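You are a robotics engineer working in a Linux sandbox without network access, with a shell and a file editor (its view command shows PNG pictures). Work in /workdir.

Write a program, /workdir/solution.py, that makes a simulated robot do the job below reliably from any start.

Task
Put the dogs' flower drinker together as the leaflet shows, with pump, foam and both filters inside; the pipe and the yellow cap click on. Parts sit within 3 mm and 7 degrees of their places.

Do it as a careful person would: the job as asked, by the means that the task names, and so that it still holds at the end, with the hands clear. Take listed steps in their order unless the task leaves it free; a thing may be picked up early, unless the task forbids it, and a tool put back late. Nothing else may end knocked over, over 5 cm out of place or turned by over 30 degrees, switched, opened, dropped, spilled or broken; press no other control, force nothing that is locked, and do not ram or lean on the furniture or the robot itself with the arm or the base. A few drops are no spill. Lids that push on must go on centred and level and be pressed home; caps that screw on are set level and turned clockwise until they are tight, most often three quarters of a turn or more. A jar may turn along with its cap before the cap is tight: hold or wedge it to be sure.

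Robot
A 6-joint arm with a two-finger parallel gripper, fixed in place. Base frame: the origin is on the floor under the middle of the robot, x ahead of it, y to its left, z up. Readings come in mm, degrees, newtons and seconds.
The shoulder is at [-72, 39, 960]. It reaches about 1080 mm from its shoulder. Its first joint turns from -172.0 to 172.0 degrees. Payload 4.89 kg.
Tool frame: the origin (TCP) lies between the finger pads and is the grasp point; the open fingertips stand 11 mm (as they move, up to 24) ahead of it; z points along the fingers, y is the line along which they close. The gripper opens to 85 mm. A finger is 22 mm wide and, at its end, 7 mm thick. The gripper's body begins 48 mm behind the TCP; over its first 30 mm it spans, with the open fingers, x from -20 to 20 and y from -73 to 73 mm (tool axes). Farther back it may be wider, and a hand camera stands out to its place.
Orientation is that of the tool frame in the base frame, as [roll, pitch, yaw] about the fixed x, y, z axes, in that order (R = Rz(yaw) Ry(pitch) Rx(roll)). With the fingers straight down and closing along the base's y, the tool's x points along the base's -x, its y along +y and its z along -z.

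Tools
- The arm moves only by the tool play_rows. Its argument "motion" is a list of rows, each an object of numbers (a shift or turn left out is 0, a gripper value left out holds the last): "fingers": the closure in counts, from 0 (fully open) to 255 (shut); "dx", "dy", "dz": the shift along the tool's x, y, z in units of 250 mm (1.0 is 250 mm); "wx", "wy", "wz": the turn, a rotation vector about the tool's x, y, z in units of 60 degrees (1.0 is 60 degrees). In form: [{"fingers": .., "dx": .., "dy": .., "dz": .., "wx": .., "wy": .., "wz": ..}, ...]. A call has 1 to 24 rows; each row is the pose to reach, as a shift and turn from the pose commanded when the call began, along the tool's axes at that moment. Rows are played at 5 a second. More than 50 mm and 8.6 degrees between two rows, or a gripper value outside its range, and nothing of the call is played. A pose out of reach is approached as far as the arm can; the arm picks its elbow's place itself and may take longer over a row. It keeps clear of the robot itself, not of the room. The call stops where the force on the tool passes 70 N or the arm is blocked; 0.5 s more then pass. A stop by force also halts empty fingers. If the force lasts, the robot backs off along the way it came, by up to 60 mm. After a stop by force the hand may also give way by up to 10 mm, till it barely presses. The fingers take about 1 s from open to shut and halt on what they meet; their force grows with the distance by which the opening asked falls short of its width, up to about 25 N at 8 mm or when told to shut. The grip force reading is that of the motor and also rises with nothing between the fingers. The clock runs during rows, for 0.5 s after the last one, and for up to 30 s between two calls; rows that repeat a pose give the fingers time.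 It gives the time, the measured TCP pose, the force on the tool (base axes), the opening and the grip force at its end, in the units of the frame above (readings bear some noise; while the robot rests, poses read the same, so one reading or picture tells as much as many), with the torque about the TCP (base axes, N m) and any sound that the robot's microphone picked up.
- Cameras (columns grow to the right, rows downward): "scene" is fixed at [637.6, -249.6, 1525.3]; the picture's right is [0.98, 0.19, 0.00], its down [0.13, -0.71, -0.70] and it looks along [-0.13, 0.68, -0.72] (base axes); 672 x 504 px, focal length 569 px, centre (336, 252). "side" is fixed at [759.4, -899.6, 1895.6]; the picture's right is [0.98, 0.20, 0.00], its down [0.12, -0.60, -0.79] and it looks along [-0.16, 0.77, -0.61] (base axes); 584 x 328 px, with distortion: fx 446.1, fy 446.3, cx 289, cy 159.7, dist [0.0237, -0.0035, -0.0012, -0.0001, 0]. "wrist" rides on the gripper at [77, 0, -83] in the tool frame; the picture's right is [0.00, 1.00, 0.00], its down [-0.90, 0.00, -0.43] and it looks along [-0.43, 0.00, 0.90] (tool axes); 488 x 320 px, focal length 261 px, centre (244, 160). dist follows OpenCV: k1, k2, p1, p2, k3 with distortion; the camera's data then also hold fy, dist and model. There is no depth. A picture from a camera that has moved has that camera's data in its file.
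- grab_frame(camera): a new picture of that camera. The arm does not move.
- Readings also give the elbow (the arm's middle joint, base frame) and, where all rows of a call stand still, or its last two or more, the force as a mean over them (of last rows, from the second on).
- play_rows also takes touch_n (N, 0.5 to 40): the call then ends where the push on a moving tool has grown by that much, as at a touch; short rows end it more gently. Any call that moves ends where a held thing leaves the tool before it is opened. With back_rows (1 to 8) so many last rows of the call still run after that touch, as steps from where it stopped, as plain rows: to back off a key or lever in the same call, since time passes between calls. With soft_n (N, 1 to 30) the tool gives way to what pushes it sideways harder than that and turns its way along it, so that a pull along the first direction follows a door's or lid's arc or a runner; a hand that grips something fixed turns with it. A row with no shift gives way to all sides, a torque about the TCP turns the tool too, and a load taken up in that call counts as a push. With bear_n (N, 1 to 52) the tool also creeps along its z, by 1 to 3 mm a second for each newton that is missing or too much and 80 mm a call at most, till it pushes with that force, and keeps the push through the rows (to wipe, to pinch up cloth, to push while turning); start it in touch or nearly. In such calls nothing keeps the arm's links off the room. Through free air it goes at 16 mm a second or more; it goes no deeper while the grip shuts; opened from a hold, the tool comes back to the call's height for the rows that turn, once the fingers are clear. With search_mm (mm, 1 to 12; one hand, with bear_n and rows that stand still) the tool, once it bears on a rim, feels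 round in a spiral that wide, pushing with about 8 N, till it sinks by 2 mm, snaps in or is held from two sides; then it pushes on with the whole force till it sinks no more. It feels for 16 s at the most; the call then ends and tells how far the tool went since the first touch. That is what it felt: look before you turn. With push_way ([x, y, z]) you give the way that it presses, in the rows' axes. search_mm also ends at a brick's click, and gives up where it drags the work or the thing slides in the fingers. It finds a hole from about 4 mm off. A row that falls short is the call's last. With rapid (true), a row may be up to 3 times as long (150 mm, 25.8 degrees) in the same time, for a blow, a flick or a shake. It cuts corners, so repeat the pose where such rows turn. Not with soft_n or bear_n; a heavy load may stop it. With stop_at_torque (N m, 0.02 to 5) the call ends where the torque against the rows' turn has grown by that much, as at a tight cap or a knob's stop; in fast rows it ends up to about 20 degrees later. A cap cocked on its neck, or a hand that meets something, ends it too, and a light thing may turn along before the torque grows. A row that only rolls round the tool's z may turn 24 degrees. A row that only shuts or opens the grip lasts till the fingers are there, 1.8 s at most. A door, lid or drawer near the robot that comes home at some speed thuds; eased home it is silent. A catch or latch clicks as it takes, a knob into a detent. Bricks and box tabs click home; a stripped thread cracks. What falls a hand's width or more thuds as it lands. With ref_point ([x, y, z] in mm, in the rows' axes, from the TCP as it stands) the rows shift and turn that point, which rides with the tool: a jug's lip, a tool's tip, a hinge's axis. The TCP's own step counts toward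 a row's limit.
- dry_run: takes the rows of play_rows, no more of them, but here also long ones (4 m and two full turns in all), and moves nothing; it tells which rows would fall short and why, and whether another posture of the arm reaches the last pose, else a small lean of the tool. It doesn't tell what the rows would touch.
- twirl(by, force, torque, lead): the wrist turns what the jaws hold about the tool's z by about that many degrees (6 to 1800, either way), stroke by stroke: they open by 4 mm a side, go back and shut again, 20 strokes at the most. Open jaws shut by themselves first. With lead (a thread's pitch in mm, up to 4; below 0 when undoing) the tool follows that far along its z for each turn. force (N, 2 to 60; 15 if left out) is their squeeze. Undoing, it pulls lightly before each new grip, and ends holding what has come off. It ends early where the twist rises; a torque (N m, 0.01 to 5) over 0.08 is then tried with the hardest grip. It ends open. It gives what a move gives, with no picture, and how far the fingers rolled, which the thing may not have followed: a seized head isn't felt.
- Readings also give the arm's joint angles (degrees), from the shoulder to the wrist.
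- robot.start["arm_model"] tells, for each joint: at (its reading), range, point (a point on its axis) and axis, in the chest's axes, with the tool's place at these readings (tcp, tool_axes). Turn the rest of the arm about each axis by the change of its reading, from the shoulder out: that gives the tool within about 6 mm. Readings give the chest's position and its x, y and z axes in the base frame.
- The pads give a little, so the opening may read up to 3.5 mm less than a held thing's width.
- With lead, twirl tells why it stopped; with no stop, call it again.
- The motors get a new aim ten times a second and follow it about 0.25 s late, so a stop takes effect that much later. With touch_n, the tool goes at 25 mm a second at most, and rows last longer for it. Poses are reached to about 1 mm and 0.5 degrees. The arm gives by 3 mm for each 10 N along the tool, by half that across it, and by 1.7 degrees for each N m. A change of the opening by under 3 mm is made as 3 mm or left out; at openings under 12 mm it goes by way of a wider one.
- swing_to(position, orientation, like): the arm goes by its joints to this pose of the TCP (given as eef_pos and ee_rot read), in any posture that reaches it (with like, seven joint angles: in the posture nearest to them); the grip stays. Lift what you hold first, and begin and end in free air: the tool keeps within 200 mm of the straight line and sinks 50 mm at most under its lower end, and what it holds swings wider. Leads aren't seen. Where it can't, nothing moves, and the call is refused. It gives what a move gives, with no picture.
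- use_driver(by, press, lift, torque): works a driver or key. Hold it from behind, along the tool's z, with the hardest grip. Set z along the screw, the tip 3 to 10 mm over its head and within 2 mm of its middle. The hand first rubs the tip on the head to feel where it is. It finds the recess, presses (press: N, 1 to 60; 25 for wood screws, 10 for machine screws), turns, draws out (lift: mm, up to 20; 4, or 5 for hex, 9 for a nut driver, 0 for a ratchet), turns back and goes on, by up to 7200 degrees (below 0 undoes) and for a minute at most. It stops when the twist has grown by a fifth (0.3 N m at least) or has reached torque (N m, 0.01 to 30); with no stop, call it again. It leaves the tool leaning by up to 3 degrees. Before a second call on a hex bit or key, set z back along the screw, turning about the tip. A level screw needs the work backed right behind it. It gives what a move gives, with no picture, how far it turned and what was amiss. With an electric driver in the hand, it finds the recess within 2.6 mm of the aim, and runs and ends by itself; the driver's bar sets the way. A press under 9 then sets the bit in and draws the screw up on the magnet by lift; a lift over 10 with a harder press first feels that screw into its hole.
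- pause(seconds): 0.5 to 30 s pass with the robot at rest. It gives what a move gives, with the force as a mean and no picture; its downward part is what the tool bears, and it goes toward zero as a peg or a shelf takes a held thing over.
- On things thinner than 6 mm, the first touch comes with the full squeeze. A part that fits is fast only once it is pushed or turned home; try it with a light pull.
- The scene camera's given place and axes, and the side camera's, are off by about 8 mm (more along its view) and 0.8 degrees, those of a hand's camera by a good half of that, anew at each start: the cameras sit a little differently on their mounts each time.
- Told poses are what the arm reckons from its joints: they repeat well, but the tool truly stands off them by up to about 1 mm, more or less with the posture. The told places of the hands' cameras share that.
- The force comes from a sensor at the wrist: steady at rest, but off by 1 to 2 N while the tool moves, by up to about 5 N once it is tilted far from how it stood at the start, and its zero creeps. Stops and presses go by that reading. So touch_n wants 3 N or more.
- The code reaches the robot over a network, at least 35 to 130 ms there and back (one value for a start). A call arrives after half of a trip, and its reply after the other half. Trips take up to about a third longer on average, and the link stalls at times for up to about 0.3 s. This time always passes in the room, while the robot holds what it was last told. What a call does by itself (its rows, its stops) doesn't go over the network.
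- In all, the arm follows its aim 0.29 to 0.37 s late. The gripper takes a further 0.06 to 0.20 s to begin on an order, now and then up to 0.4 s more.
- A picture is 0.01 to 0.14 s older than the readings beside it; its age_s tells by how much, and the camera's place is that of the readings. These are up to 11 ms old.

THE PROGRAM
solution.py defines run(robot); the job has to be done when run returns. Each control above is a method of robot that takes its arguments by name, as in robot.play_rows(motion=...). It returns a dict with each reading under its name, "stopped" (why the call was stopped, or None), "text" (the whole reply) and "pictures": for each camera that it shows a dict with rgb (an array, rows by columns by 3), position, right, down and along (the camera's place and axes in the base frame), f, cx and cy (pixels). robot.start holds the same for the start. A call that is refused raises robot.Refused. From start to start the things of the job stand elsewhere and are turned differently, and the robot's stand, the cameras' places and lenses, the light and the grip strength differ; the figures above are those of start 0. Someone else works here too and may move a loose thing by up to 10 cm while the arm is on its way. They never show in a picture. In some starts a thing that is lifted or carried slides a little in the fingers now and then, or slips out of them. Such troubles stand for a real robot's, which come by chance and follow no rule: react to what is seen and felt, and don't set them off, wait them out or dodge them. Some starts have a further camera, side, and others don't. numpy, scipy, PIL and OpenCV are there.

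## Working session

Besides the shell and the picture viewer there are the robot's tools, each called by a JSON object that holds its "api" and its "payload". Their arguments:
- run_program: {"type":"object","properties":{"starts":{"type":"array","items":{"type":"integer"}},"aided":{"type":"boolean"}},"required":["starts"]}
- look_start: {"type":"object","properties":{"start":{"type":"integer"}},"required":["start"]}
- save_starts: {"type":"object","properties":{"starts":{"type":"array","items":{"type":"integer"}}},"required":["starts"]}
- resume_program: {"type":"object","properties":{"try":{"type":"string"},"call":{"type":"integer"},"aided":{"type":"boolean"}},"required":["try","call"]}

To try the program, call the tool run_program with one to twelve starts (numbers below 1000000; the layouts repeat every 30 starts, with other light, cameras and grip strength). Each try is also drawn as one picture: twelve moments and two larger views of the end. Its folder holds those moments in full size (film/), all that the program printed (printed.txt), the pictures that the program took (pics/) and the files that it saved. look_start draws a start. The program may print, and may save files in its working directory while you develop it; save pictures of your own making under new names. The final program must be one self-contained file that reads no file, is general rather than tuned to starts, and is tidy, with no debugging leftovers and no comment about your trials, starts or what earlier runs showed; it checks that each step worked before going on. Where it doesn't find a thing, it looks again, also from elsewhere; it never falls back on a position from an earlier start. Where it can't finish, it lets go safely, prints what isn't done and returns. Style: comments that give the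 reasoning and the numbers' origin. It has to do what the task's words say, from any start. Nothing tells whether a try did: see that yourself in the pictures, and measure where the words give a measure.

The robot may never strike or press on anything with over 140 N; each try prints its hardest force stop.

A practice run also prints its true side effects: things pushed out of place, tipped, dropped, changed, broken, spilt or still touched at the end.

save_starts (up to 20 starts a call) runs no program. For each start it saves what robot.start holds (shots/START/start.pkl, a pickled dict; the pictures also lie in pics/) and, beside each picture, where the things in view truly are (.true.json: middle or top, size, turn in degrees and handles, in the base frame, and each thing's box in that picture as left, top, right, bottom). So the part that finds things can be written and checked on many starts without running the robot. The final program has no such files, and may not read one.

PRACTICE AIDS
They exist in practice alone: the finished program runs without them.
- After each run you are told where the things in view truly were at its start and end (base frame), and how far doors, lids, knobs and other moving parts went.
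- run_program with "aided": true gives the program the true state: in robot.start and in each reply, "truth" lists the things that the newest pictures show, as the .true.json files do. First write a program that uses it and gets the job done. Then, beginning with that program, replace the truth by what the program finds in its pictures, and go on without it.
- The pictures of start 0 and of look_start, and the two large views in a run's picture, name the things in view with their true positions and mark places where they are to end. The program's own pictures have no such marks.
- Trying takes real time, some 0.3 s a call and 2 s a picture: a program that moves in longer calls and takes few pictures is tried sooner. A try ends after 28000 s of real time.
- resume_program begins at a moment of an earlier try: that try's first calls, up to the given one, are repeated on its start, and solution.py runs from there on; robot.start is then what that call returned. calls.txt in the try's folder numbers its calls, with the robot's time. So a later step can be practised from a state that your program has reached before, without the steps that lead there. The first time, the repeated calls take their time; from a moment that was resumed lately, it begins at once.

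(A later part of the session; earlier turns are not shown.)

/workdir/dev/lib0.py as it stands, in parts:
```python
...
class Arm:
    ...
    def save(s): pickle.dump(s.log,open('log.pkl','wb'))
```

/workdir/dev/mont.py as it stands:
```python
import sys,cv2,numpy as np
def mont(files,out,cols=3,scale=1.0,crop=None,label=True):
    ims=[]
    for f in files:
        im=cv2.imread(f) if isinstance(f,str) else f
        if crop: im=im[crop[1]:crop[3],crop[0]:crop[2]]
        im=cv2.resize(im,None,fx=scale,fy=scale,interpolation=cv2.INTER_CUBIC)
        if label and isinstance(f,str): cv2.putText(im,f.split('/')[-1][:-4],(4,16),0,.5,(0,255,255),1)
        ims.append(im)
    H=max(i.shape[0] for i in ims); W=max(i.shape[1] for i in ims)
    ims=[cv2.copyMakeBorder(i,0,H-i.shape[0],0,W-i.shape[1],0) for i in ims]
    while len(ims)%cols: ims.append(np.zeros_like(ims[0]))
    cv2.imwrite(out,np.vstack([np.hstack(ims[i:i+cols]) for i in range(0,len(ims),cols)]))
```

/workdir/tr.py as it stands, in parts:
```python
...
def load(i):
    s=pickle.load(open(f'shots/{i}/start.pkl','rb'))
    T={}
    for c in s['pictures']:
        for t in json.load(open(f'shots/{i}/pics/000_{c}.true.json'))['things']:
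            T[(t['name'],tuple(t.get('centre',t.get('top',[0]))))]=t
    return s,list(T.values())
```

View /workdir/v/a.png

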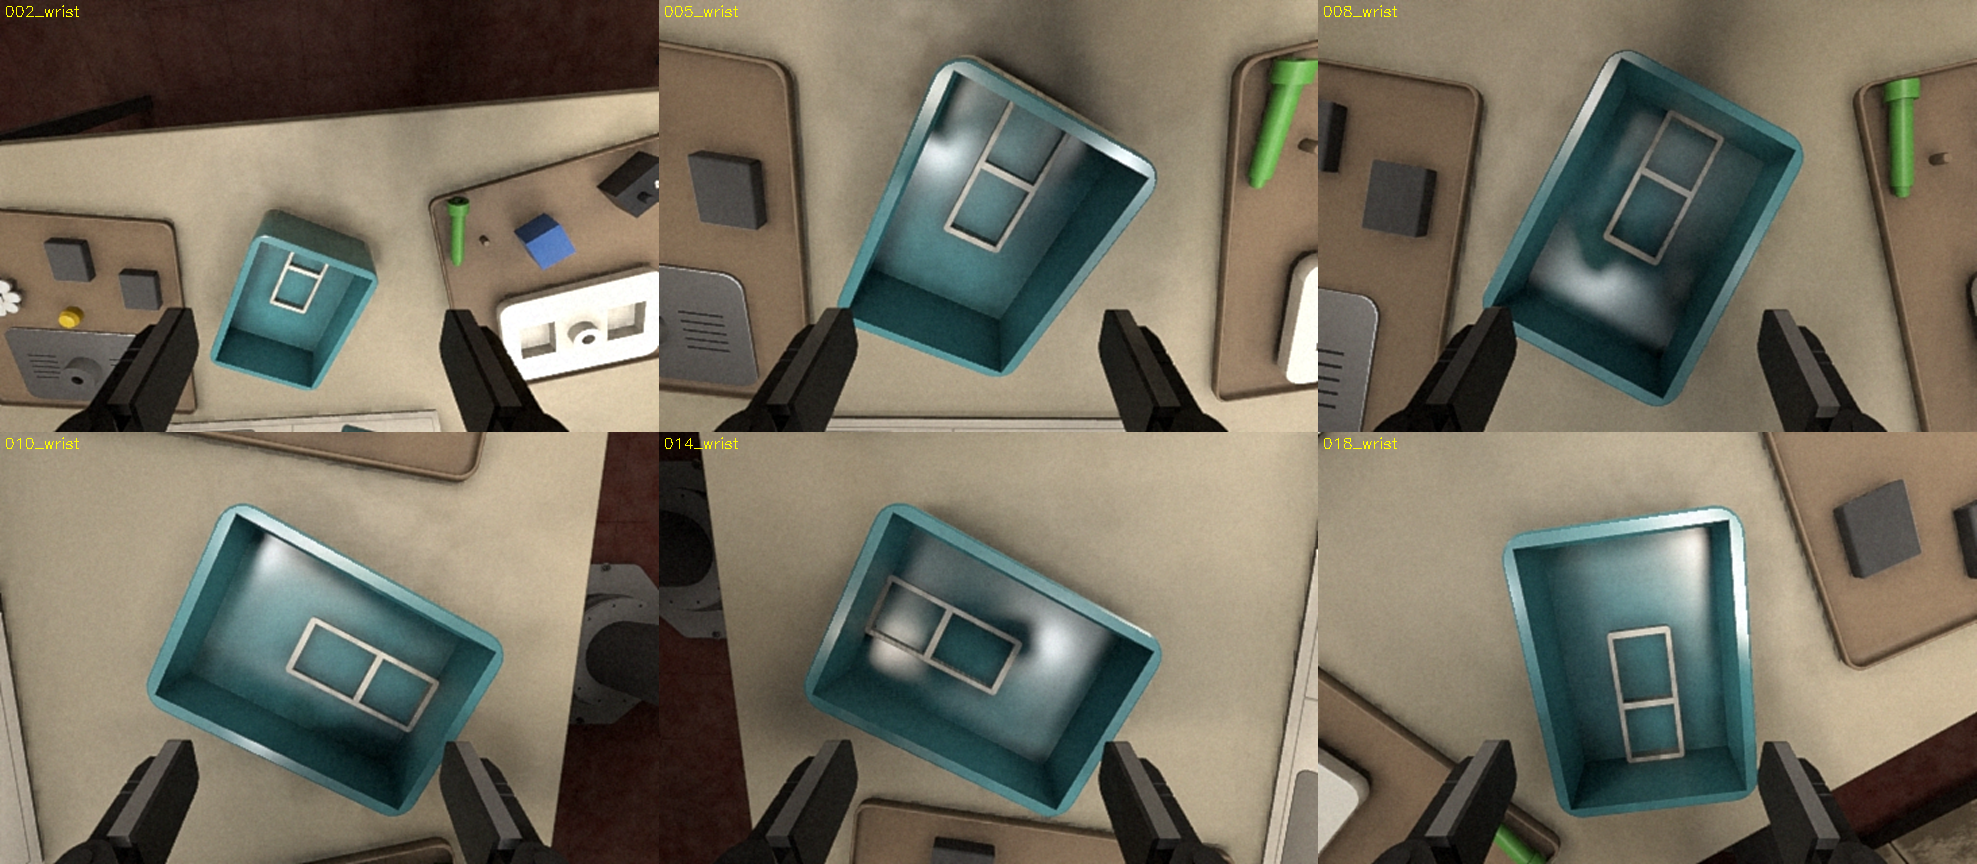

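View /workdir/v/b.png

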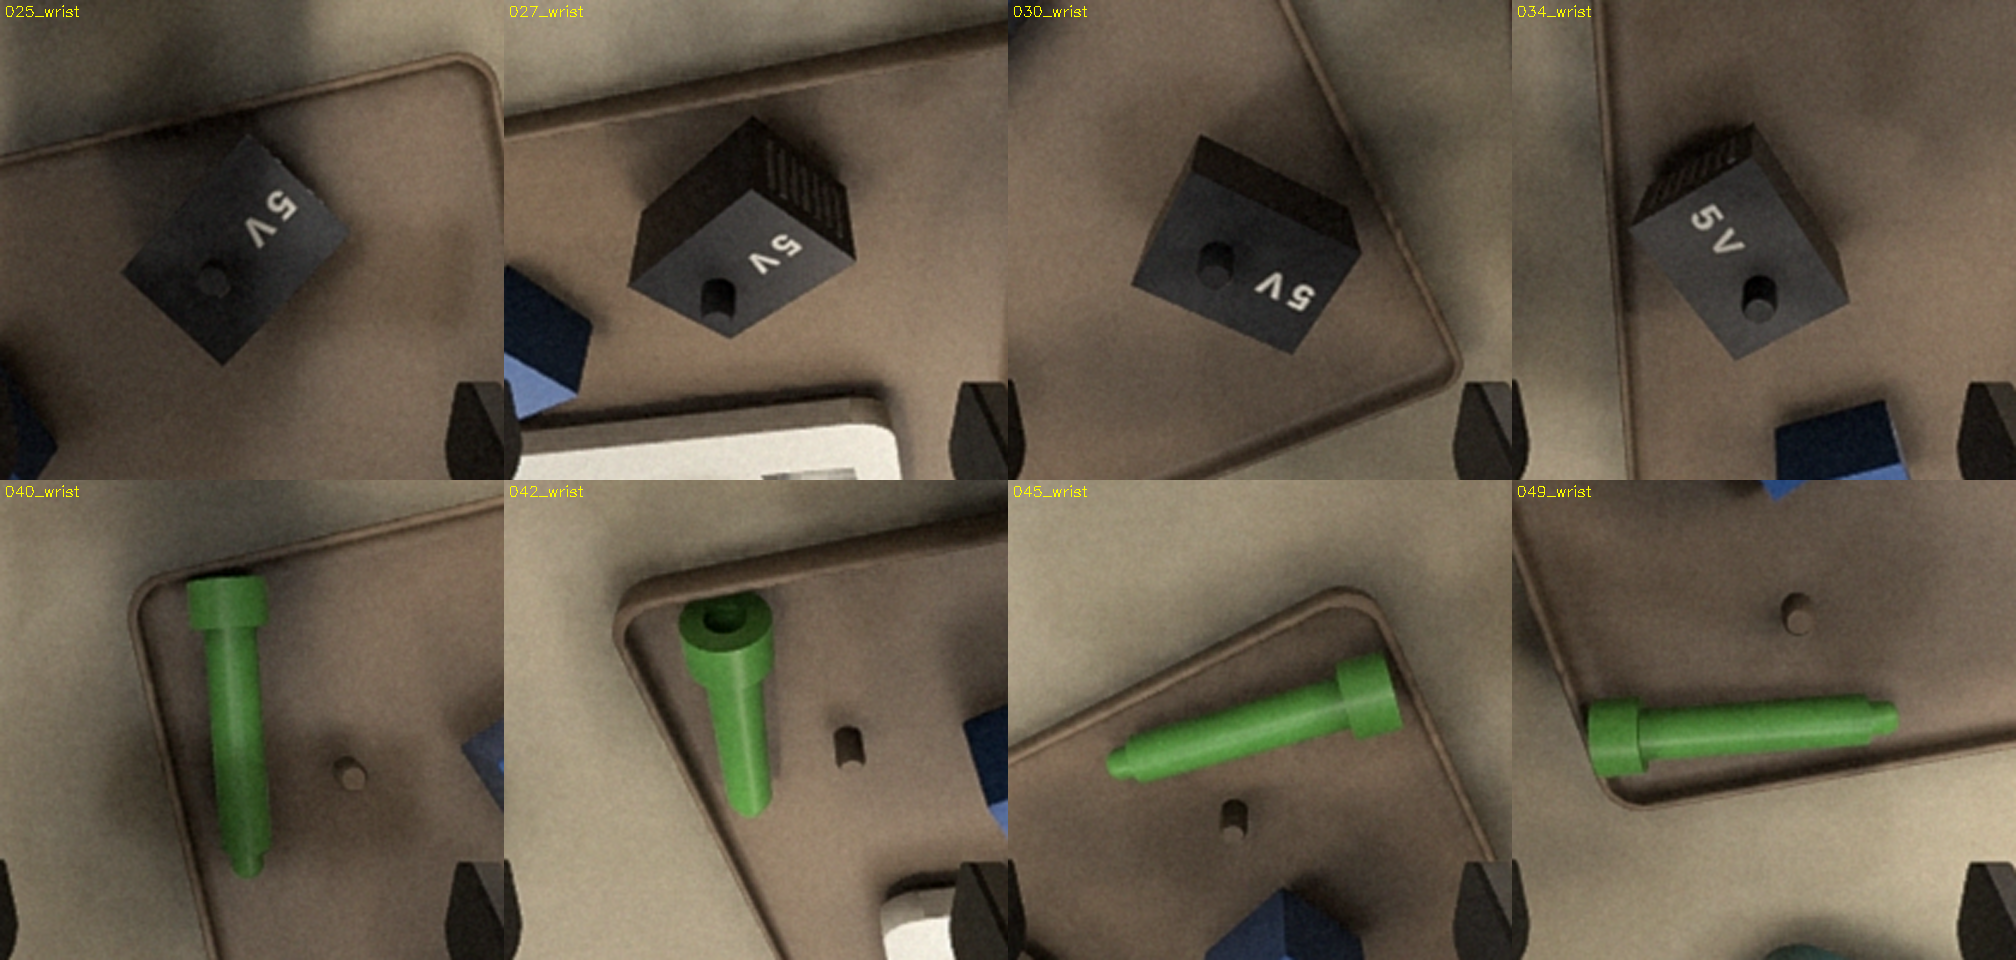

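View /workdir/v/c.png

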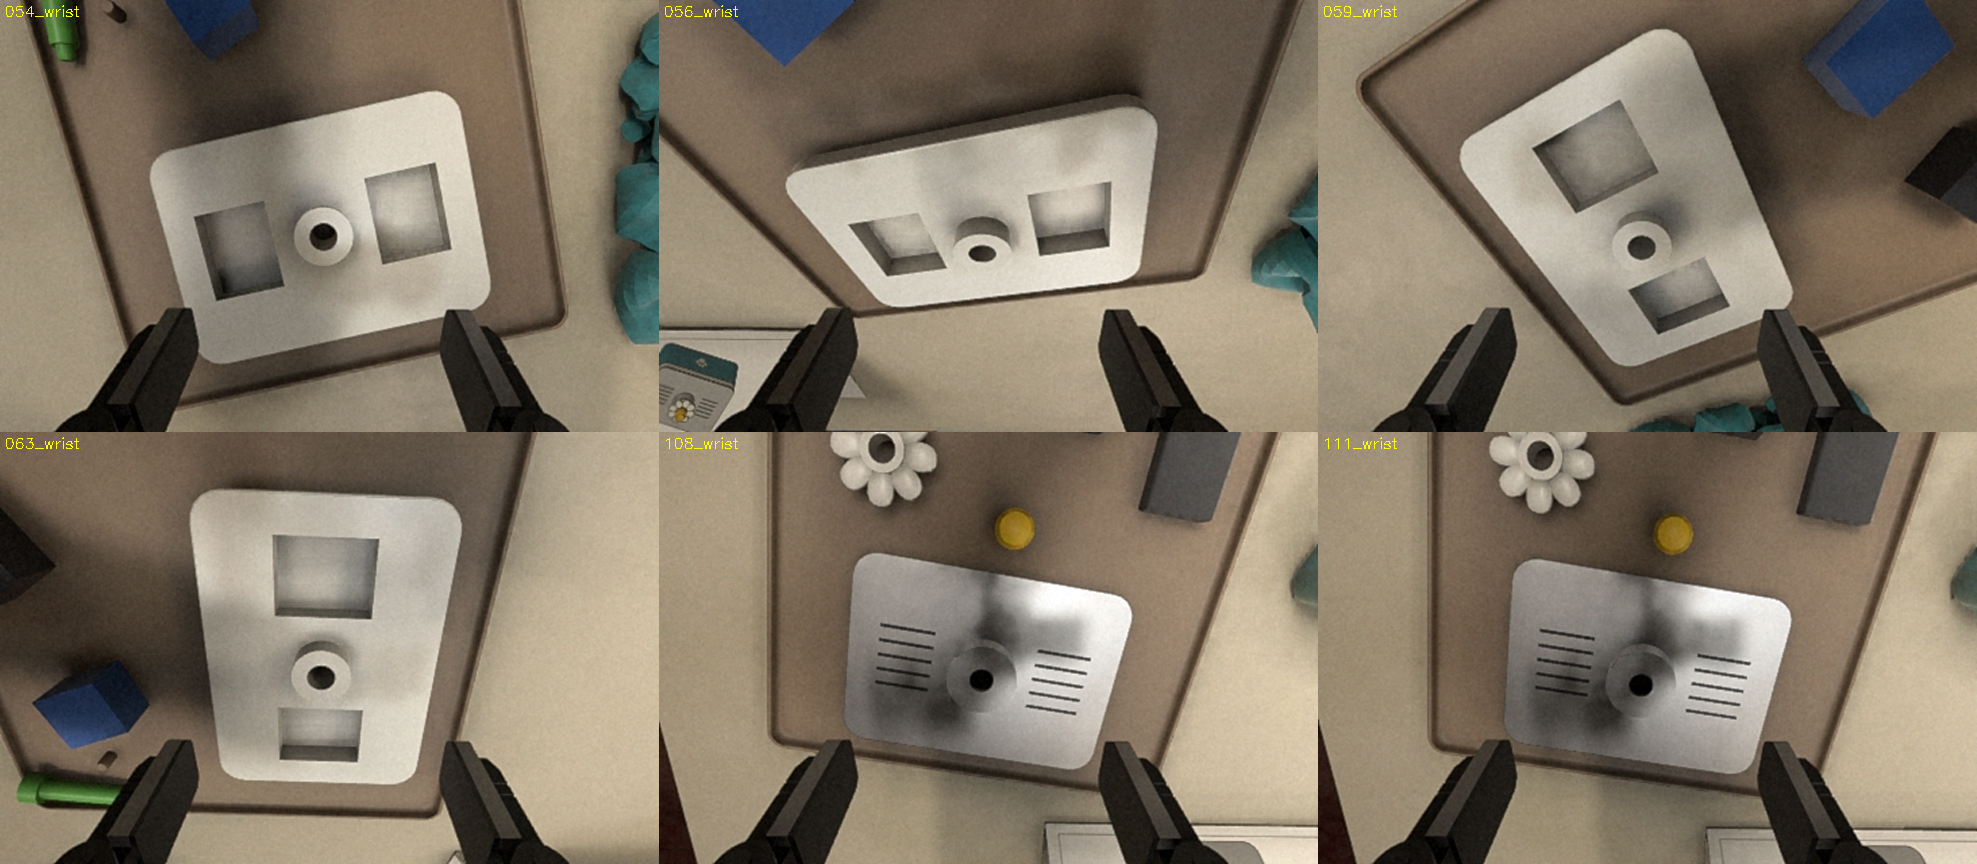

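View /workdir/v/d.png

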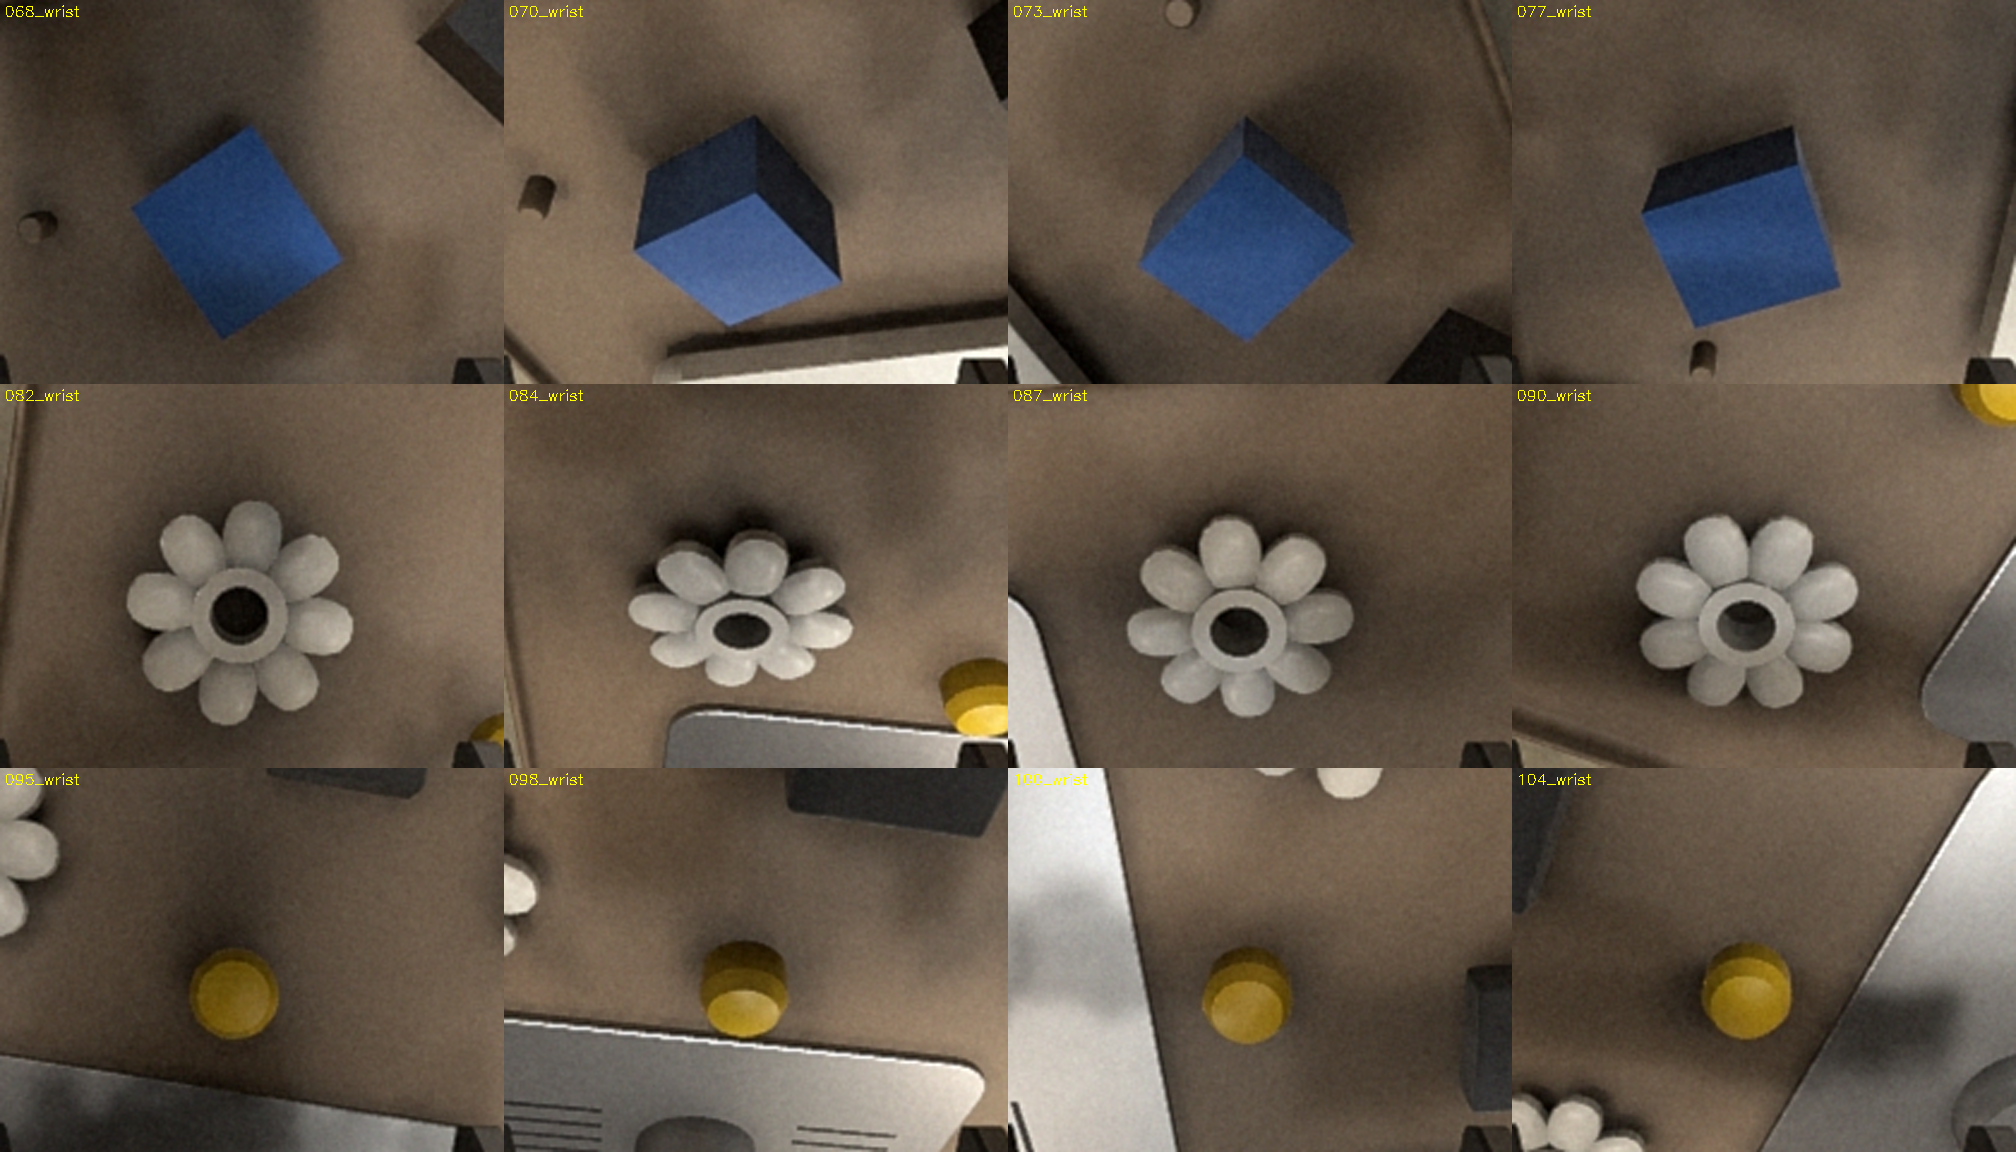

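```bash
cd /workdir; cat > dev/meas.py <<'E'
"""measure part dimensions + hand-eye from the exploration pictures"""
import numpy as np, cv2, json, glob, sys
from scipy.spatial.transform import Rotation as Rot
from scipy.optimize import least_squares
from scipy.ndimage import gaussian_filter1d
sys.path.insert(0,'dev')
from mont import mont
def rrect(a,b,r,z,c=(0,0),k=3):
    if r==0: P=[(a,b),(-a,b),(-a,-b),(a,-b)]
    else:
        P=[]
        for i,(sx,sy) in enumerate(((1,1),(-1,1),(-1,-1),(1,-1))):
            for t in np.linspace(0,np.pi/2,k+1)+i*np.pi/2: P.append((sx*(a-r)+r*np.cos(t),sy*(b-r)+r*np.sin(t)))
    return np.c_[np.array(P)+c,np.full(len(P),z)]
def seg(a,b,n,m=.08):
    a,b=np.array(a,float),np.array(b,float); t=np.linspace(m,1-m,n)[:,None] if n>1 else np.array([[.5]])
    return np.c_[a+(b-a)*t,np.tile((b-a)/np.linalg.norm(b-a),(n,1))]
def rect(a,b,r,z,c=(0,0),n=14):
    E=[]
    for s in (1,-1):
        E+=[seg((c[0]-a+r,c[1]+s*b,z),(c[0]+a-r,c[1]+s*b,z),n),seg((c[0]+s*a,c[1]-b+r,z),(c[0]+s*a,c[1]+b-r,z),n)]
    if r:
        for i,(sx,sy) in enumerate(((1,1),(-1,1),(-1,-1),(1,-1))):
            t=np.array([.3,.5,.7])*np.pi/2+i*np.pi/2
            E.append(np.c_[c[0]+sx*(a-r)+r*np.cos(t),c[1]+sy*(b-r)+r*np.sin(t),t*0+z,-np.sin(t),np.cos(t),t*0])
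    return np.vstack(E)
def circ(r,z,c=(0,0),n=28):
    t=np.arange(n)*2*np.pi/n
    return np.c_[c[0]+r*np.cos(t),c[1]+r*np.sin(t),t*0+z,-np.sin(t),np.cos(t),t*0]
def sil(r,z0,z1,eye,c=(0,0),n=8):
    d=eye[:2]-c; a=np.arctan2(d[1],d[0]); b=np.arccos(min(r/np.hypot(*d),1))
    return np.vstack([seg((c[0]+r*np.cos(t),c[1]+r*np.sin(t),z0),(c[0]+r*np.cos(t),c[1]+r*np.sin(t),z1),n,.15) for t in (a+b,a-b)])
def box(x0,x1,y0,y1,z0,z1): return np.array([[1,0,0,x1],[-1,0,0,-x0],[0,1,0,y1],[0,-1,0,-y0],[0,0,1,z1],[0,0,-1,-z0]],float)
def cyl(r,z0,z1,c=(0,0),n=24):
    t=np.arange(n)*2*np.pi/n
    return np.vstack([np.c_[np.cos(t),np.sin(t),t*0,r*np.cos(np.pi/n)+np.cos(t)*c[0]+np.sin(t)*c[1]],[[0,0,1,z1],[0,0,-1,-z0]]])
def rbox(a,b,r,z0,z1): return np.vstack([box(-a,a,-b,b,z0,z1),[[sx*.7071,sy*.7071,0,(a+b-2*r)*.7071+r*.95] for sx in(1,-1) for sy in (1,-1)]])
def hidden(P,eye,S):
    h=np.zeros(len(P),bool); D=eye-P
    for s in S:
        num=s[:,3]-.25-P@s[:,:3].T; den=D@s[:,:3].T
        with np.errstate(all='ignore'): t=num/den
        h|=np.where(den<0,t,0).max(1).clip(0)<np.where(den>=0,t,1).min(1).clip(None,1)
    return h
def vert(a,b,z0,z1,n=8): return np.vstack([seg((sx*a,sy*b,z0),(sx*a,sy*b,z1),n,.15) for sx in(1,-1) for sy in(1,-1)])
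def basin(d,eye):
    E=[rect(90,65,d['r'],62),rect(d['ia'],d['ib'],0,62),rect(d['ia'],d['ib'],0,d['fl'])]
    z=d['fz']
    for y in (d['fo'],-d['fo']): E.append(seg((d['x0'],y,z),(d['x5'],y,z),16))
    for x in (d['x0'],d['x5']): E.append(seg((x,-d['fo'],z),(x,d['fo'],z),8))
    for a,b in ((d['x1'],d['x2']),(d['x3'],d['x4'])): E.append(rect((b-a)/2,d['fi'],0,z,((a+b)/2,0),8))
    return E,[box(d['ia'],86,-61,61,0,62),box(-86,-d['ia'],-61,61,0,62),box(-86,86,d['ib'],65,0,62),box(-86,86,-65,-d['ib'],0,62)]
def pump(d,eye):
    c=(d['nx'],0)
    return [rect(d['a'],d['b'],0,d['h']),rect(d['a'],d['b'],0,0),vert(d['a'],d['b'],0,d['h']),circ(d['nr2'],d['nh'],c,16),circ(d['nr'],d['h'],c,16),sil(d['nr'],d['h'],d['nh']-2,eye,c,3)],[box(-d['a'],d['a'],-d['b'],d['b'],-5,d['h']),cyl(d['nr'],0,d['nh']-2,c)]
def foam(d,eye): return [rect(d['a'],d['b'],0,d['h']),rect(d['a'],d['b'],0,0),vert(d['a'],d['b'],0,d['h'])],[box(-d['a'],d['a'],-d['b'],d['b'],-5,d['h'])]
def pan(d,eye):
    E=[rect(d['a'],d['b'],d['r'],d['h']),rect(d['a'],d['b'],d['r'],d['h0']),circ(d['kr'],d['kh']),circ(d['kr'],d['h']),circ(d['hr'],d['kh']),sil(d['kr'],d['h'],d['kh'],eye)]
    S=[cyl(d['kr'],0,d['kh']),box(-82,82,d['pb'],d['b'],d['h0'],d['h']),box(-82,82,-d['b'],-d['pb'],d['h0'],d['h']),box(-d['px']+d['pa'],d['px']-d['pa'],-60,60,0,d['h'])]
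    for s in(1,-1):
        E+=[rect(d['pa'],d['pb'],0,d['h'],(s*d['px'],0)),rect(d['pa'],d['pb'],0,d['pf'],(s*d['px'],0))]
        S.append(box(*sorted((s*(d['px']+d['pa']),s*d['a'])),-58,58,d['h0'],d['h']))
    return E,S
def deck(d,eye):
    E=[rect(d['a'],d['b'],d['r'],d['h']),circ(d['kr'],d['kh']),circ(d['kr'],d['h']),circ(d['hr'],d['kh']),sil(d['kr'],d['h'],d['kh'],eye)]
    return E,[cyl(d['kr'],0,d['kh'])]
def ring(d,eye):
    E=[circ(d['kr'],d['kh']),circ(d['hr'],d['kh'])]
    for k in range(8):
        t=np.radians(np.linspace(-75,75,9)); R=Rot.from_euler('z',45*k,degrees=True).as_matrix()
        P=np.c_[d['pc']+d['pa']*np.cos(t),d['pb']*np.sin(t),t*0+d['pz']]; T=np.c_[-d['pa']*np.sin(t),d['pb']*np.cos(t),t*0]; T/=np.linalg.norm(T,axis=1)[:,None]
        E.append(np.c_[P@R.T,T@R.T])
    return E,[cyl(d['kr'],0,d['kh'])]
def cap(d,eye): return [circ(d['r'],0),circ(d['r'],d['h1']),circ(d['r2'],d['h']),sil(d['r'],0,d['h1'],eye)],[cyl(d['r'],-5,d['h1']),cyl(d['r2'],0,d['h'])]
def pipe(d,eye):
    return [circ(d['r0'],0),circ(d['hr'],0),circ(d['r0'],d['z1']),sil(d['r0'],0,d['z1'],eye),sil(d['r1'],d['z1'],d['z2'],eye,n=24),circ(d['r1'],d['z2']),sil(d['r2'],d['z2'],d['z3'],eye,n=3),circ(d['r3'],d['z4'],n=12)],[cyl(d['r0'],0,d['z1']),cyl(d['r1'],0,d['z2']),cyl(d['r2'],0,d['z3'])]
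class Pic:
    def __init__(s,f):
        s.f=f; j=json.load(open(f[:-3]+'json')); s.im=cv2.imread(f).astype(np.float32); s.fl=j['f']; s.c=np.array([j['cx'],j['cy']])-.5
        s.R=Rot.from_matrix(np.array([j['right'],j['down'],j['along']]).T).as_matrix(); s.p=np.array(j['position'])
    def pose(s,cal): return s.R@Rot.from_rotvec(cal[3:],degrees=True).as_matrix(), s.p+s.R@cal[:3]
    def proj(s,P,cal):
        R,p=s.pose(cal); q=(P-p)@R; return q[:,:2]/q[:,2:]*s.fl+s.c
def search(im,u,n,rng):
    ts=np.arange(-rng-2,rng+2.01,.25); t=np.c_[-n[:,1],n[:,0]]; pr=0
    for o in(-1,0,1):
        q=(u[:,None]+ts[None,:,None]*n[:,None]+o*t[:,None]).astype(np.float32)
        pr=pr+cv2.remap(im,q[...,0],q[...,1],cv2.INTER_CUBIC,borderMode=cv2.BORDER_REPLICATE)/3
    g=np.linalg.norm(gaussian_filter1d(pr,2.,axis=1,order=1),axis=2)*4
    pk=(g[:,1:-1]>g[:,:-2])&(g[:,1:-1]>=g[:,2:])&(abs(ts[1:-1])<=rng)
    sc=pk*np.minimum(g[:,1:-1],40)*np.exp(-.5*(ts[1:-1]/(rng*.7))**2); k=sc.argmax(1)+1; i=np.arange(len(u))
    a,b,c=g[i,k-1],g[i,k],g[i,k+1]
    return ts[k]+.125*(a-c)/(a-2*b+c-1e-9), b*(sc.max(1)>0)
FM=np.zeros((320,488),np.uint8); 
for sg in(1,-1): cv2.fillPoly(FM,[np.array([(236+sg*x,y) for x,y in((86,224),(120,224),(200,320),(100,320),(84,258))])],1)
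def fit(objs,cal,freecal,out):
    def place(o,x): return Rot.from_euler('z',x[3],degrees=True).as_matrix()@Rot.from_euler('y',x[4],degrees=True).as_matrix(),x[:3]
    def pack(): return np.concatenate([cal if freecal else []]+[np.r_[o['x'][o['fx']],[o['d'][k] for k in o['free']]] for o in objs])
    def unpack(v):
        i=0
        if freecal: cal[:]=v[:6]; i=6
        for o in objs:
            o['x'][o['fx']]=v[i:i+len(o['fx'])]; i+=len(o['fx'])
            for k in o['free']: o['d'][k]=v[i]; i+=1
    def pts(o,pic):
        R,p=place(o,o['x']); eye=(pic.pose(cal)[1]-p)@R; E,S=o['m'](o['d'],eye); E=np.vstack(E); return E,S,eye,R,p
    v00=pack()
    for rng in objs[0].get('rngs',(8,6,4,3,2,1.5,1.5)):
        C=[]
        for o in objs:
            for pic in o['pics']:
                E,S,eye,R,p=pts(o,pic); W=E[:,:3]@R.T+p; u=pic.proj(W,cal); t=pic.proj(W+.1*E[:,3:]@R.T,cal)-u; t/=np.linalg.norm(t,axis=1)[:,None]; n=np.c_[t[:,1],-t[:,0]]
                ok=~hidden(E[:,:3],eye,S)&(u>4).all(1)&(u<[484,316]).all(1); ui=u.astype(int).clip(0,[487,319]); ok&=FM[ui[:,1],ui[:,0]]==0
                d,g=search(pic.im,u,n,rng); vis=ok.copy(); ok&=g>5
                C.append((o,pic,ok,(u+d[:,None]*n)[ok],n[ok],np.sqrt(np.minimum(g[ok],30)/30),vis))
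        def res(v):
            unpack(v); r=[]
            for o,pic,ok,q,n,w,_ in C:
                E,S,eye,R,p=pts(o,pic); r.append(w*((pic.proj(E[ok,:3]@R.T+p,cal)-q)*n).sum(1))
            return np.r_[np.concatenate(r),(v-v00)*.1]
        s=least_squares(res,pack(),loss='cauchy',f_scale=rng/5,max_nfev=8); unpack(s.x)
    print('cal',cal.round(2),'rms',np.median(abs(s.fun)).round(3))
    for o in objs: print(o['m'].__name__,o['x'].round(2),{k:round(float(v),2) for k,v in o['d'].items()})
    ims=[]
    for o,pic,ok,q,n,w,vis in C:
        E,S,eye,R,p=pts(o,pic); u=pic.proj(E[vis,:3]@R.T+p,cal); lo=(u.min(0)-8).clip(0).astype(int); hi=(u.max(0)+8).astype(int); k=480/(hi-lo).max()
        im=cv2.warpAffine(pic.im,np.array([[k,0,-k*lo[0]],[0,k,-k*lo[1]]],float),(480,480),flags=cv2.INTER_CUBIC).clip(0,255).astype(np.uint8)
        for a in (u-lo)*k: cv2.circle(im,tuple((a*16).astype(int)),16,(0,0,255),-1,cv2.LINE_AA,4)
        ims.append(im)
    return ims
if __name__=='__main__':
    P=lambda *a:[Pic(f'runs/003_start16/pics/{i:03d}_wrist.png') for i in a]
    cal=np.zeros(6)
    B=dict(m=basin,x=np.array([605,431,740,18,0.]),fx=[0,1,2,3],d=dict(r=12,ia=83,ib=58,fl=4,fz=10,fo=22,fi=19,x0=-80,x1=-77,x2=-35,x3=-32,x4=17,x5=20),free=[],pics=P(2,5,8,10,14,18))
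    fit([B],cal,True,0)
    B['free']=list(B['d']); B['rngs']=(3,2,2,1.5,1.5); ims=fit([B],cal,True,0)
    mont(ims,'v/a.png',3); np.save('dev/cal16.npy',cal)
E
time python3 dev/meas.py
```

```text
cal [-2.01 -0.06 -4.04  1.    0.68 -0.32] rms 0.38
basin [603.97 432.42 738.05  17.77   0.  ] {'r': 12.0, 'ia': 83.0, 'ib': 58.0, 'fl': 4.0, 'fz': 10.0, 'fo': 22.0, 'fi': 19.0, 'x0': -80.0, 'x1': -77.0, 'x2': -35.0, 'x3': -32.0, 'x4': 17.0, 'x5': 20.0}
cal [-3.6   0.69 -6.83  1.03  0.97 -0.41] rms 0.278
basin [603.88 431.8  739.63  17.96   0.  ] {'r': 7.26, 'ia': 83.74, 'ib': 58.28, 'fl': 7.06, 'fz': 16.33, 'fo': 22.43, 'fi': 18.77, 'x0': -79.49, 'x1': -72.65, 'x2': -32.88, 'x3': -32.87, 'x4': 16.63, 'x5': 21.09}
real	0m5.807s
user	0m10.647s
sys	0m0.104s
```

View /workdir/v/a.png

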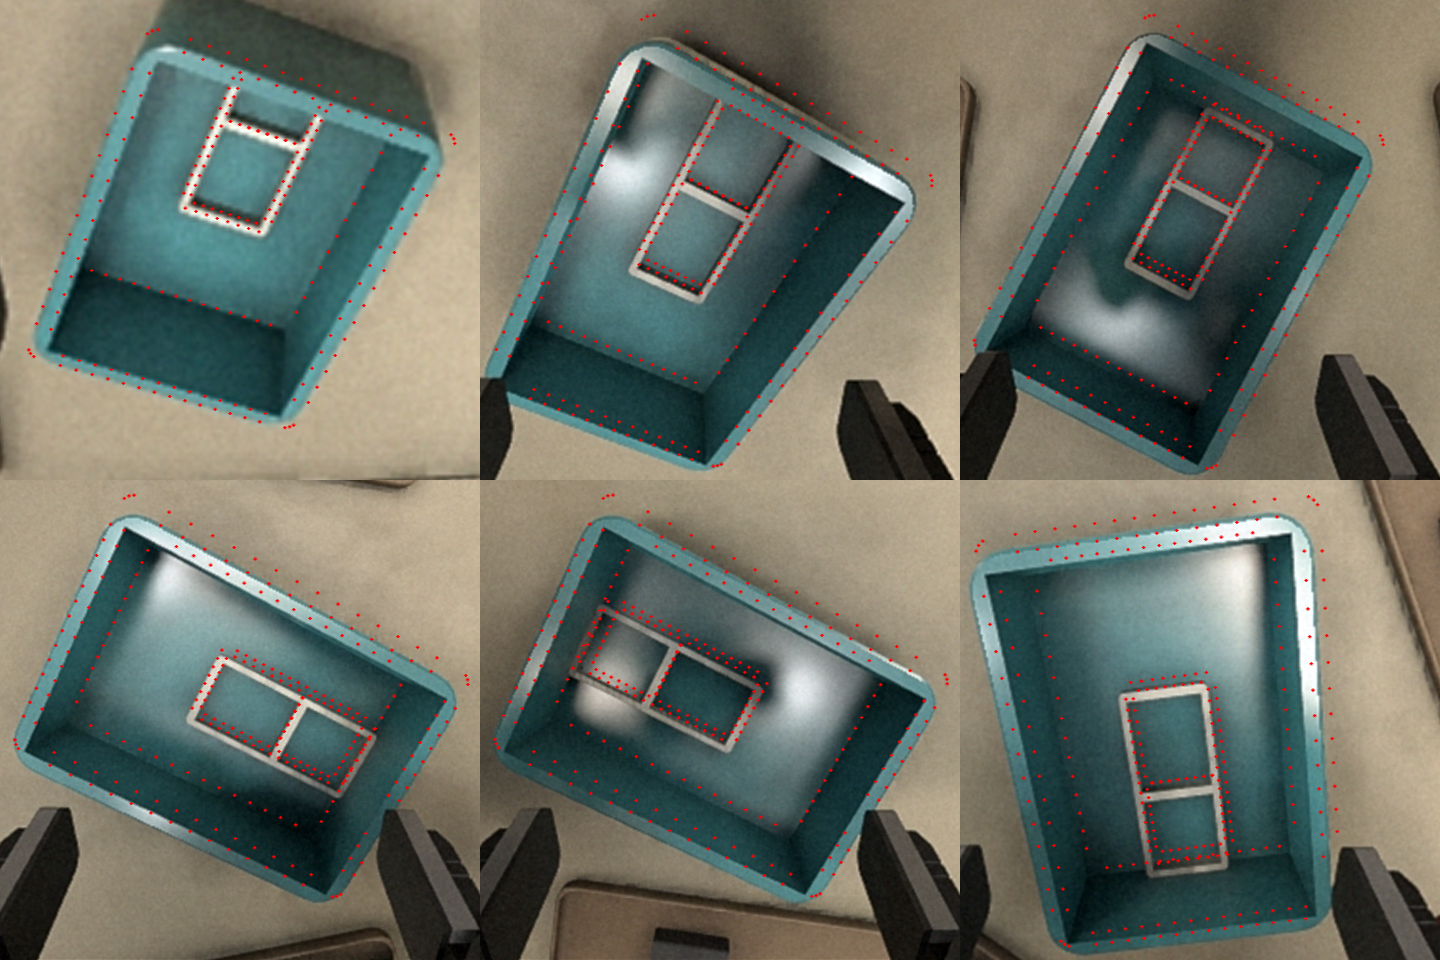

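```bash
cd /workdir; cat > dev/m1.py <<'E'
from meas import *
P=lambda *a:[Pic(f'runs/003_start16/pics/{i:03d}_wrist.png') for i in a]
obs={8:((1318,0),[(1625,62),(1790,157),(1660,396),(1496,300)]),10:((0,432),[(236,514),(490,655),(398,808),(156,694)]),14:((659,432),[(896,514),(1150,654),(1056,808),(813,693)]),18:((1318,432),[(1514,548),(1730,521),(1747,787),(1571,808)])}
O=[(P(k)[0],(np.array(v[1])-v[0])/1.35) for k,v in obs.items()]
def r(v):
    W=rrect(v[9],v[10],0,802)@Rot.from_euler('z',v[8],degrees=True).as_matrix().T+[v[6],v[7],0]; out=[]
    for p,q in O:
        u=p.proj(W,v[:6]); k=np.linalg.norm(u[None]-q[:,None],axis=2).argmin(1); out.append((u[k]-q).ravel())
    return np.concatenate(out)
s=least_squares(r,[0,0,0,0,0,0,605,431,18,82,57]); print(s.x.round(2),s.fun.round(1))
cal=s.x[:6].copy()
B=dict(m=basin,x=np.array([*s.x[6:8],740,s.x[8],0.]),fx=[0,1,3],d=dict(r=15,ia=s.x[9],ib=s.x[10],fl=4,fz=10,fo=23,fi=19,x0=-80,x1=-76,x2=-35,x3=-31,x4=17,x5=21),free=[],pics=P(2,5,8,10,14,18))
B['free']=list(B['d']); B['rngs']=(3,2,2,1.5,1.5); B['fx']=[0,1,2,3];ims=fit([B],cal,True,0)
mont(ims,'v/a.png',3); np.save('dev/cal16.npy',cal)
E
time python3 dev/m1.py
```

```text
[ 1.3580e+01 -9.6900e+00 -2.6230e+01 -1.2000e-01 -1.7200e+00  1.1660e+01
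  6.0409e+02  4.3218e+02  5.1500e+00  8.9130e+01  6.1720e+01] [-2.5 -0.5  2.5 -2.9 -0.9  0.7 -2.8  4.   1.8  1.4  1.3 -0.9 -1.9  0.2
  0.3 -0.5  0.5  0.1  0.8 -1.2 -1.1 -0.6  1.6 -0.8  2.1  0.6 -0.5  0.8
 -2.2 -0.4  0.2 -0.5]
cal [ 15.04  -7.18 -30.93   0.17  -2.11   9.16] rms 0.227
basin [604.   431.83 746.51   7.96   0.  ] {'r': 17.65, 'ia': 90.02, 'ib': 62.75, 'fl': 3.56, 'fz': 11.12, 'fo': 24.26, 'fi': 20.39, 'x0': -79.57, 'x1': -76.75, 'x2': -35.89, 'x3': -33.64, 'x4': 17.93, 'x5': 23.04}
real	0m3.250s
user	0m5.928s
sys	0m0.044s
```

View /workdir/v/a.png

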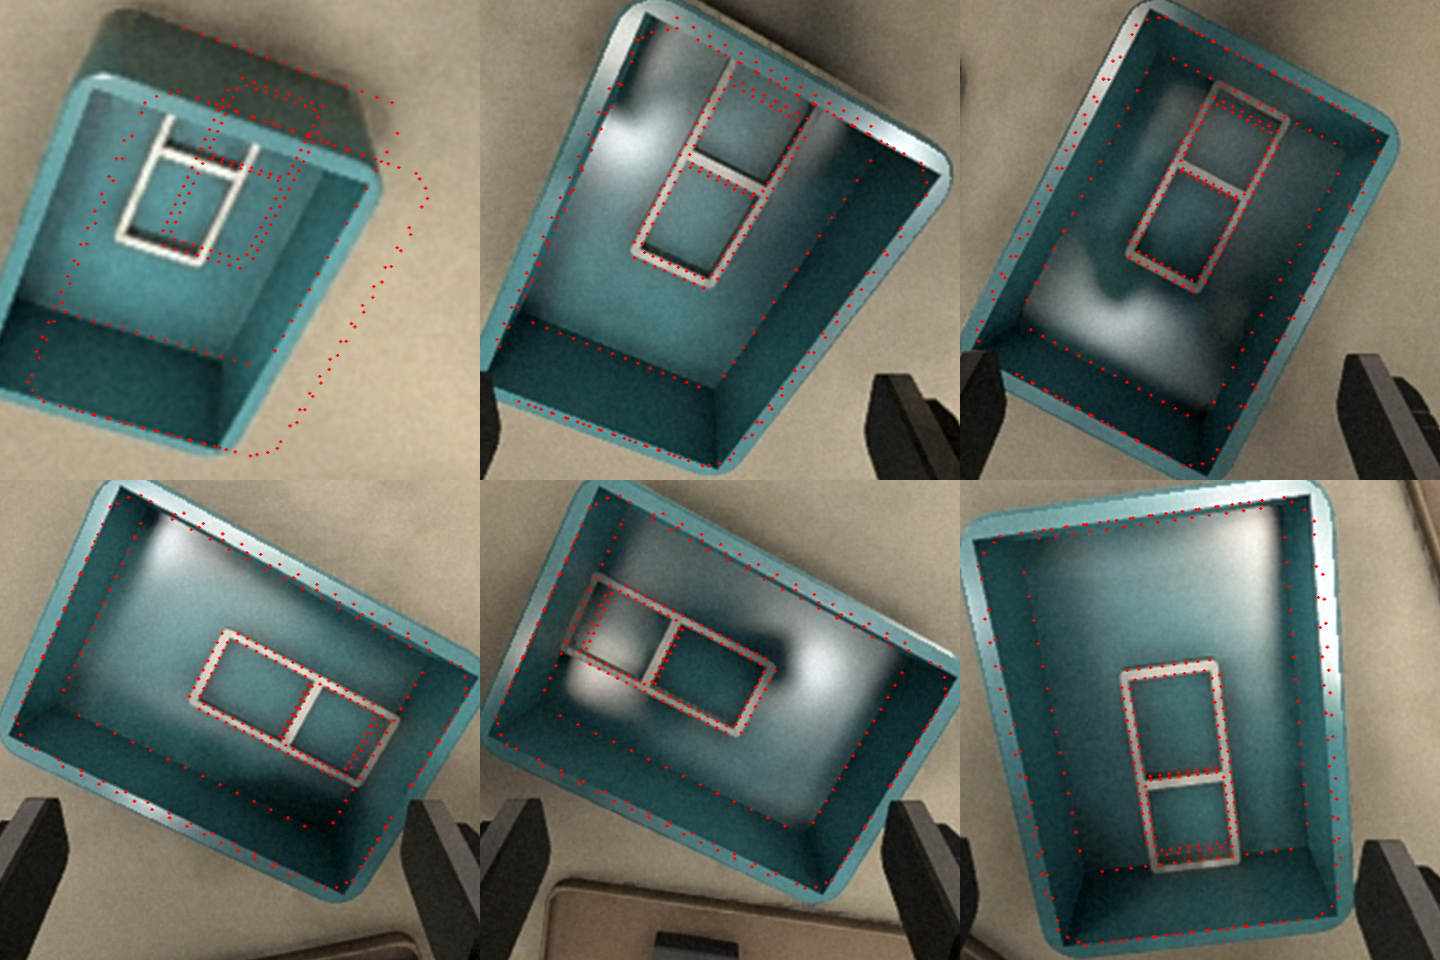

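```bash
cd /workdir; cat > dev/m1.py <<'E'
from meas import *
np.set_printoptions(suppress=True)
P=lambda *a:[Pic(f'runs/003_start16/pics/{i:03d}_wrist.png') for i in a]
obs={2:((0,0),[(263,242),(368,279),(312,384),(216,358)]),5:((659,0),[(951,69),(1143,177),(1000,372)]),8:((1318,0),[(1625,62),(1790,157),(1660,396),(1496,300)]),10:((0,432),[(236,514),(490,655),(398,808),(156,694)]),14:((659,432),[(896,514),(1150,654),(1056,808),(813,693)]),18:((1318,432),[(1514,548),(1730,521),(1747,787),(1571,808)])}
O=[(P(k)[0],(np.array(v[1])-v[0])/1.35) for k,v in obs.items()]
def r(v):
    W=rrect(v[9],v[10],0,v[11])@Rot.from_euler('z',v[8],degrees=True).as_matrix().T+[v[6],v[7],0]; out=[]
    for p,q in O:
        u=p.proj(W,v[:6]); k=np.linalg.norm(u[None]-q[:,None],axis=2).argmin(1); out.append((u[k]-q).ravel())
    return np.r_[np.concatenate(out),v[:3]/5,v[3:6]/.5]
s=least_squares(r,[0,0,0,0,0,0,605,431,18,82,57,802],loss='soft_l1'); print(s.x.round(2),s.fun.round(1))
cal=s.x[:6].copy()
B=dict(m=basin,x=np.array([*s.x[6:8],s.x[11]-62,s.x[8],0.]),fx=[0,1,3],d=dict(r=15,ia=s.x[9],ib=s.x[10],fl=4,fz=10,fo=23,fi=19,x0=-80,x1=-76,x2=-35,x3=-31,x4=17,x5=21),free=[],pics=P(2,5,8,10,14,18))
B['free']=list(B['d']); B['rngs']=(3,2,2,1.5,1.5); B['fx']=[0,1,2,3];ims=fit([B],cal,True,0)
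mont(ims,'v/a.png',3); np.save('dev/cal16.npy',cal)
E
time python3 dev/m1.py
```

```text
[  3.76 -11.4    2.56  -0.24  -0.01   0.06 604.34 431.59  17.05  80.22
  55.68 795.57] [-0.9 -0.6  2.5  0.8 -1.2  1.3 -0.   0.3  2.3  0.9  2.  -0.2 -0.3 -2.2
 -3.  -0.4  1.4 -2.6  0.1  0.9 -3.8  5.5  0.8  0.6  1.4 -1.9 -2.1 -0.3
  0.1 -0.9 -0.7  1.   0.5 -0.8 -1.6  0.2  1.2  0.1  0.9  0.8 -1.4 -0.
 -2.1  0.1 -0.  -1.6  0.8 -2.3  0.5 -0.5 -0.   0.1]
cal [  2.77 -10.24  -4.48  -0.19   0.19  -0.33] rms 0.146
basin [603.99 431.71 738.61  17.74   0.  ] {'r': 16.63, 'ia': 82.51, 'ib': 57.32, 'fl': 8.31, 'fz': 17.26, 'fo': 22.06, 'fi': 18.51, 'x0': -78.35, 'x1': -76.0, 'x2': -37.33, 'x3': -32.44, 'x4': 16.46, 'x5': 21.14}
real	0m2.695s
user	0m4.721s
sys	0m0.088s
```

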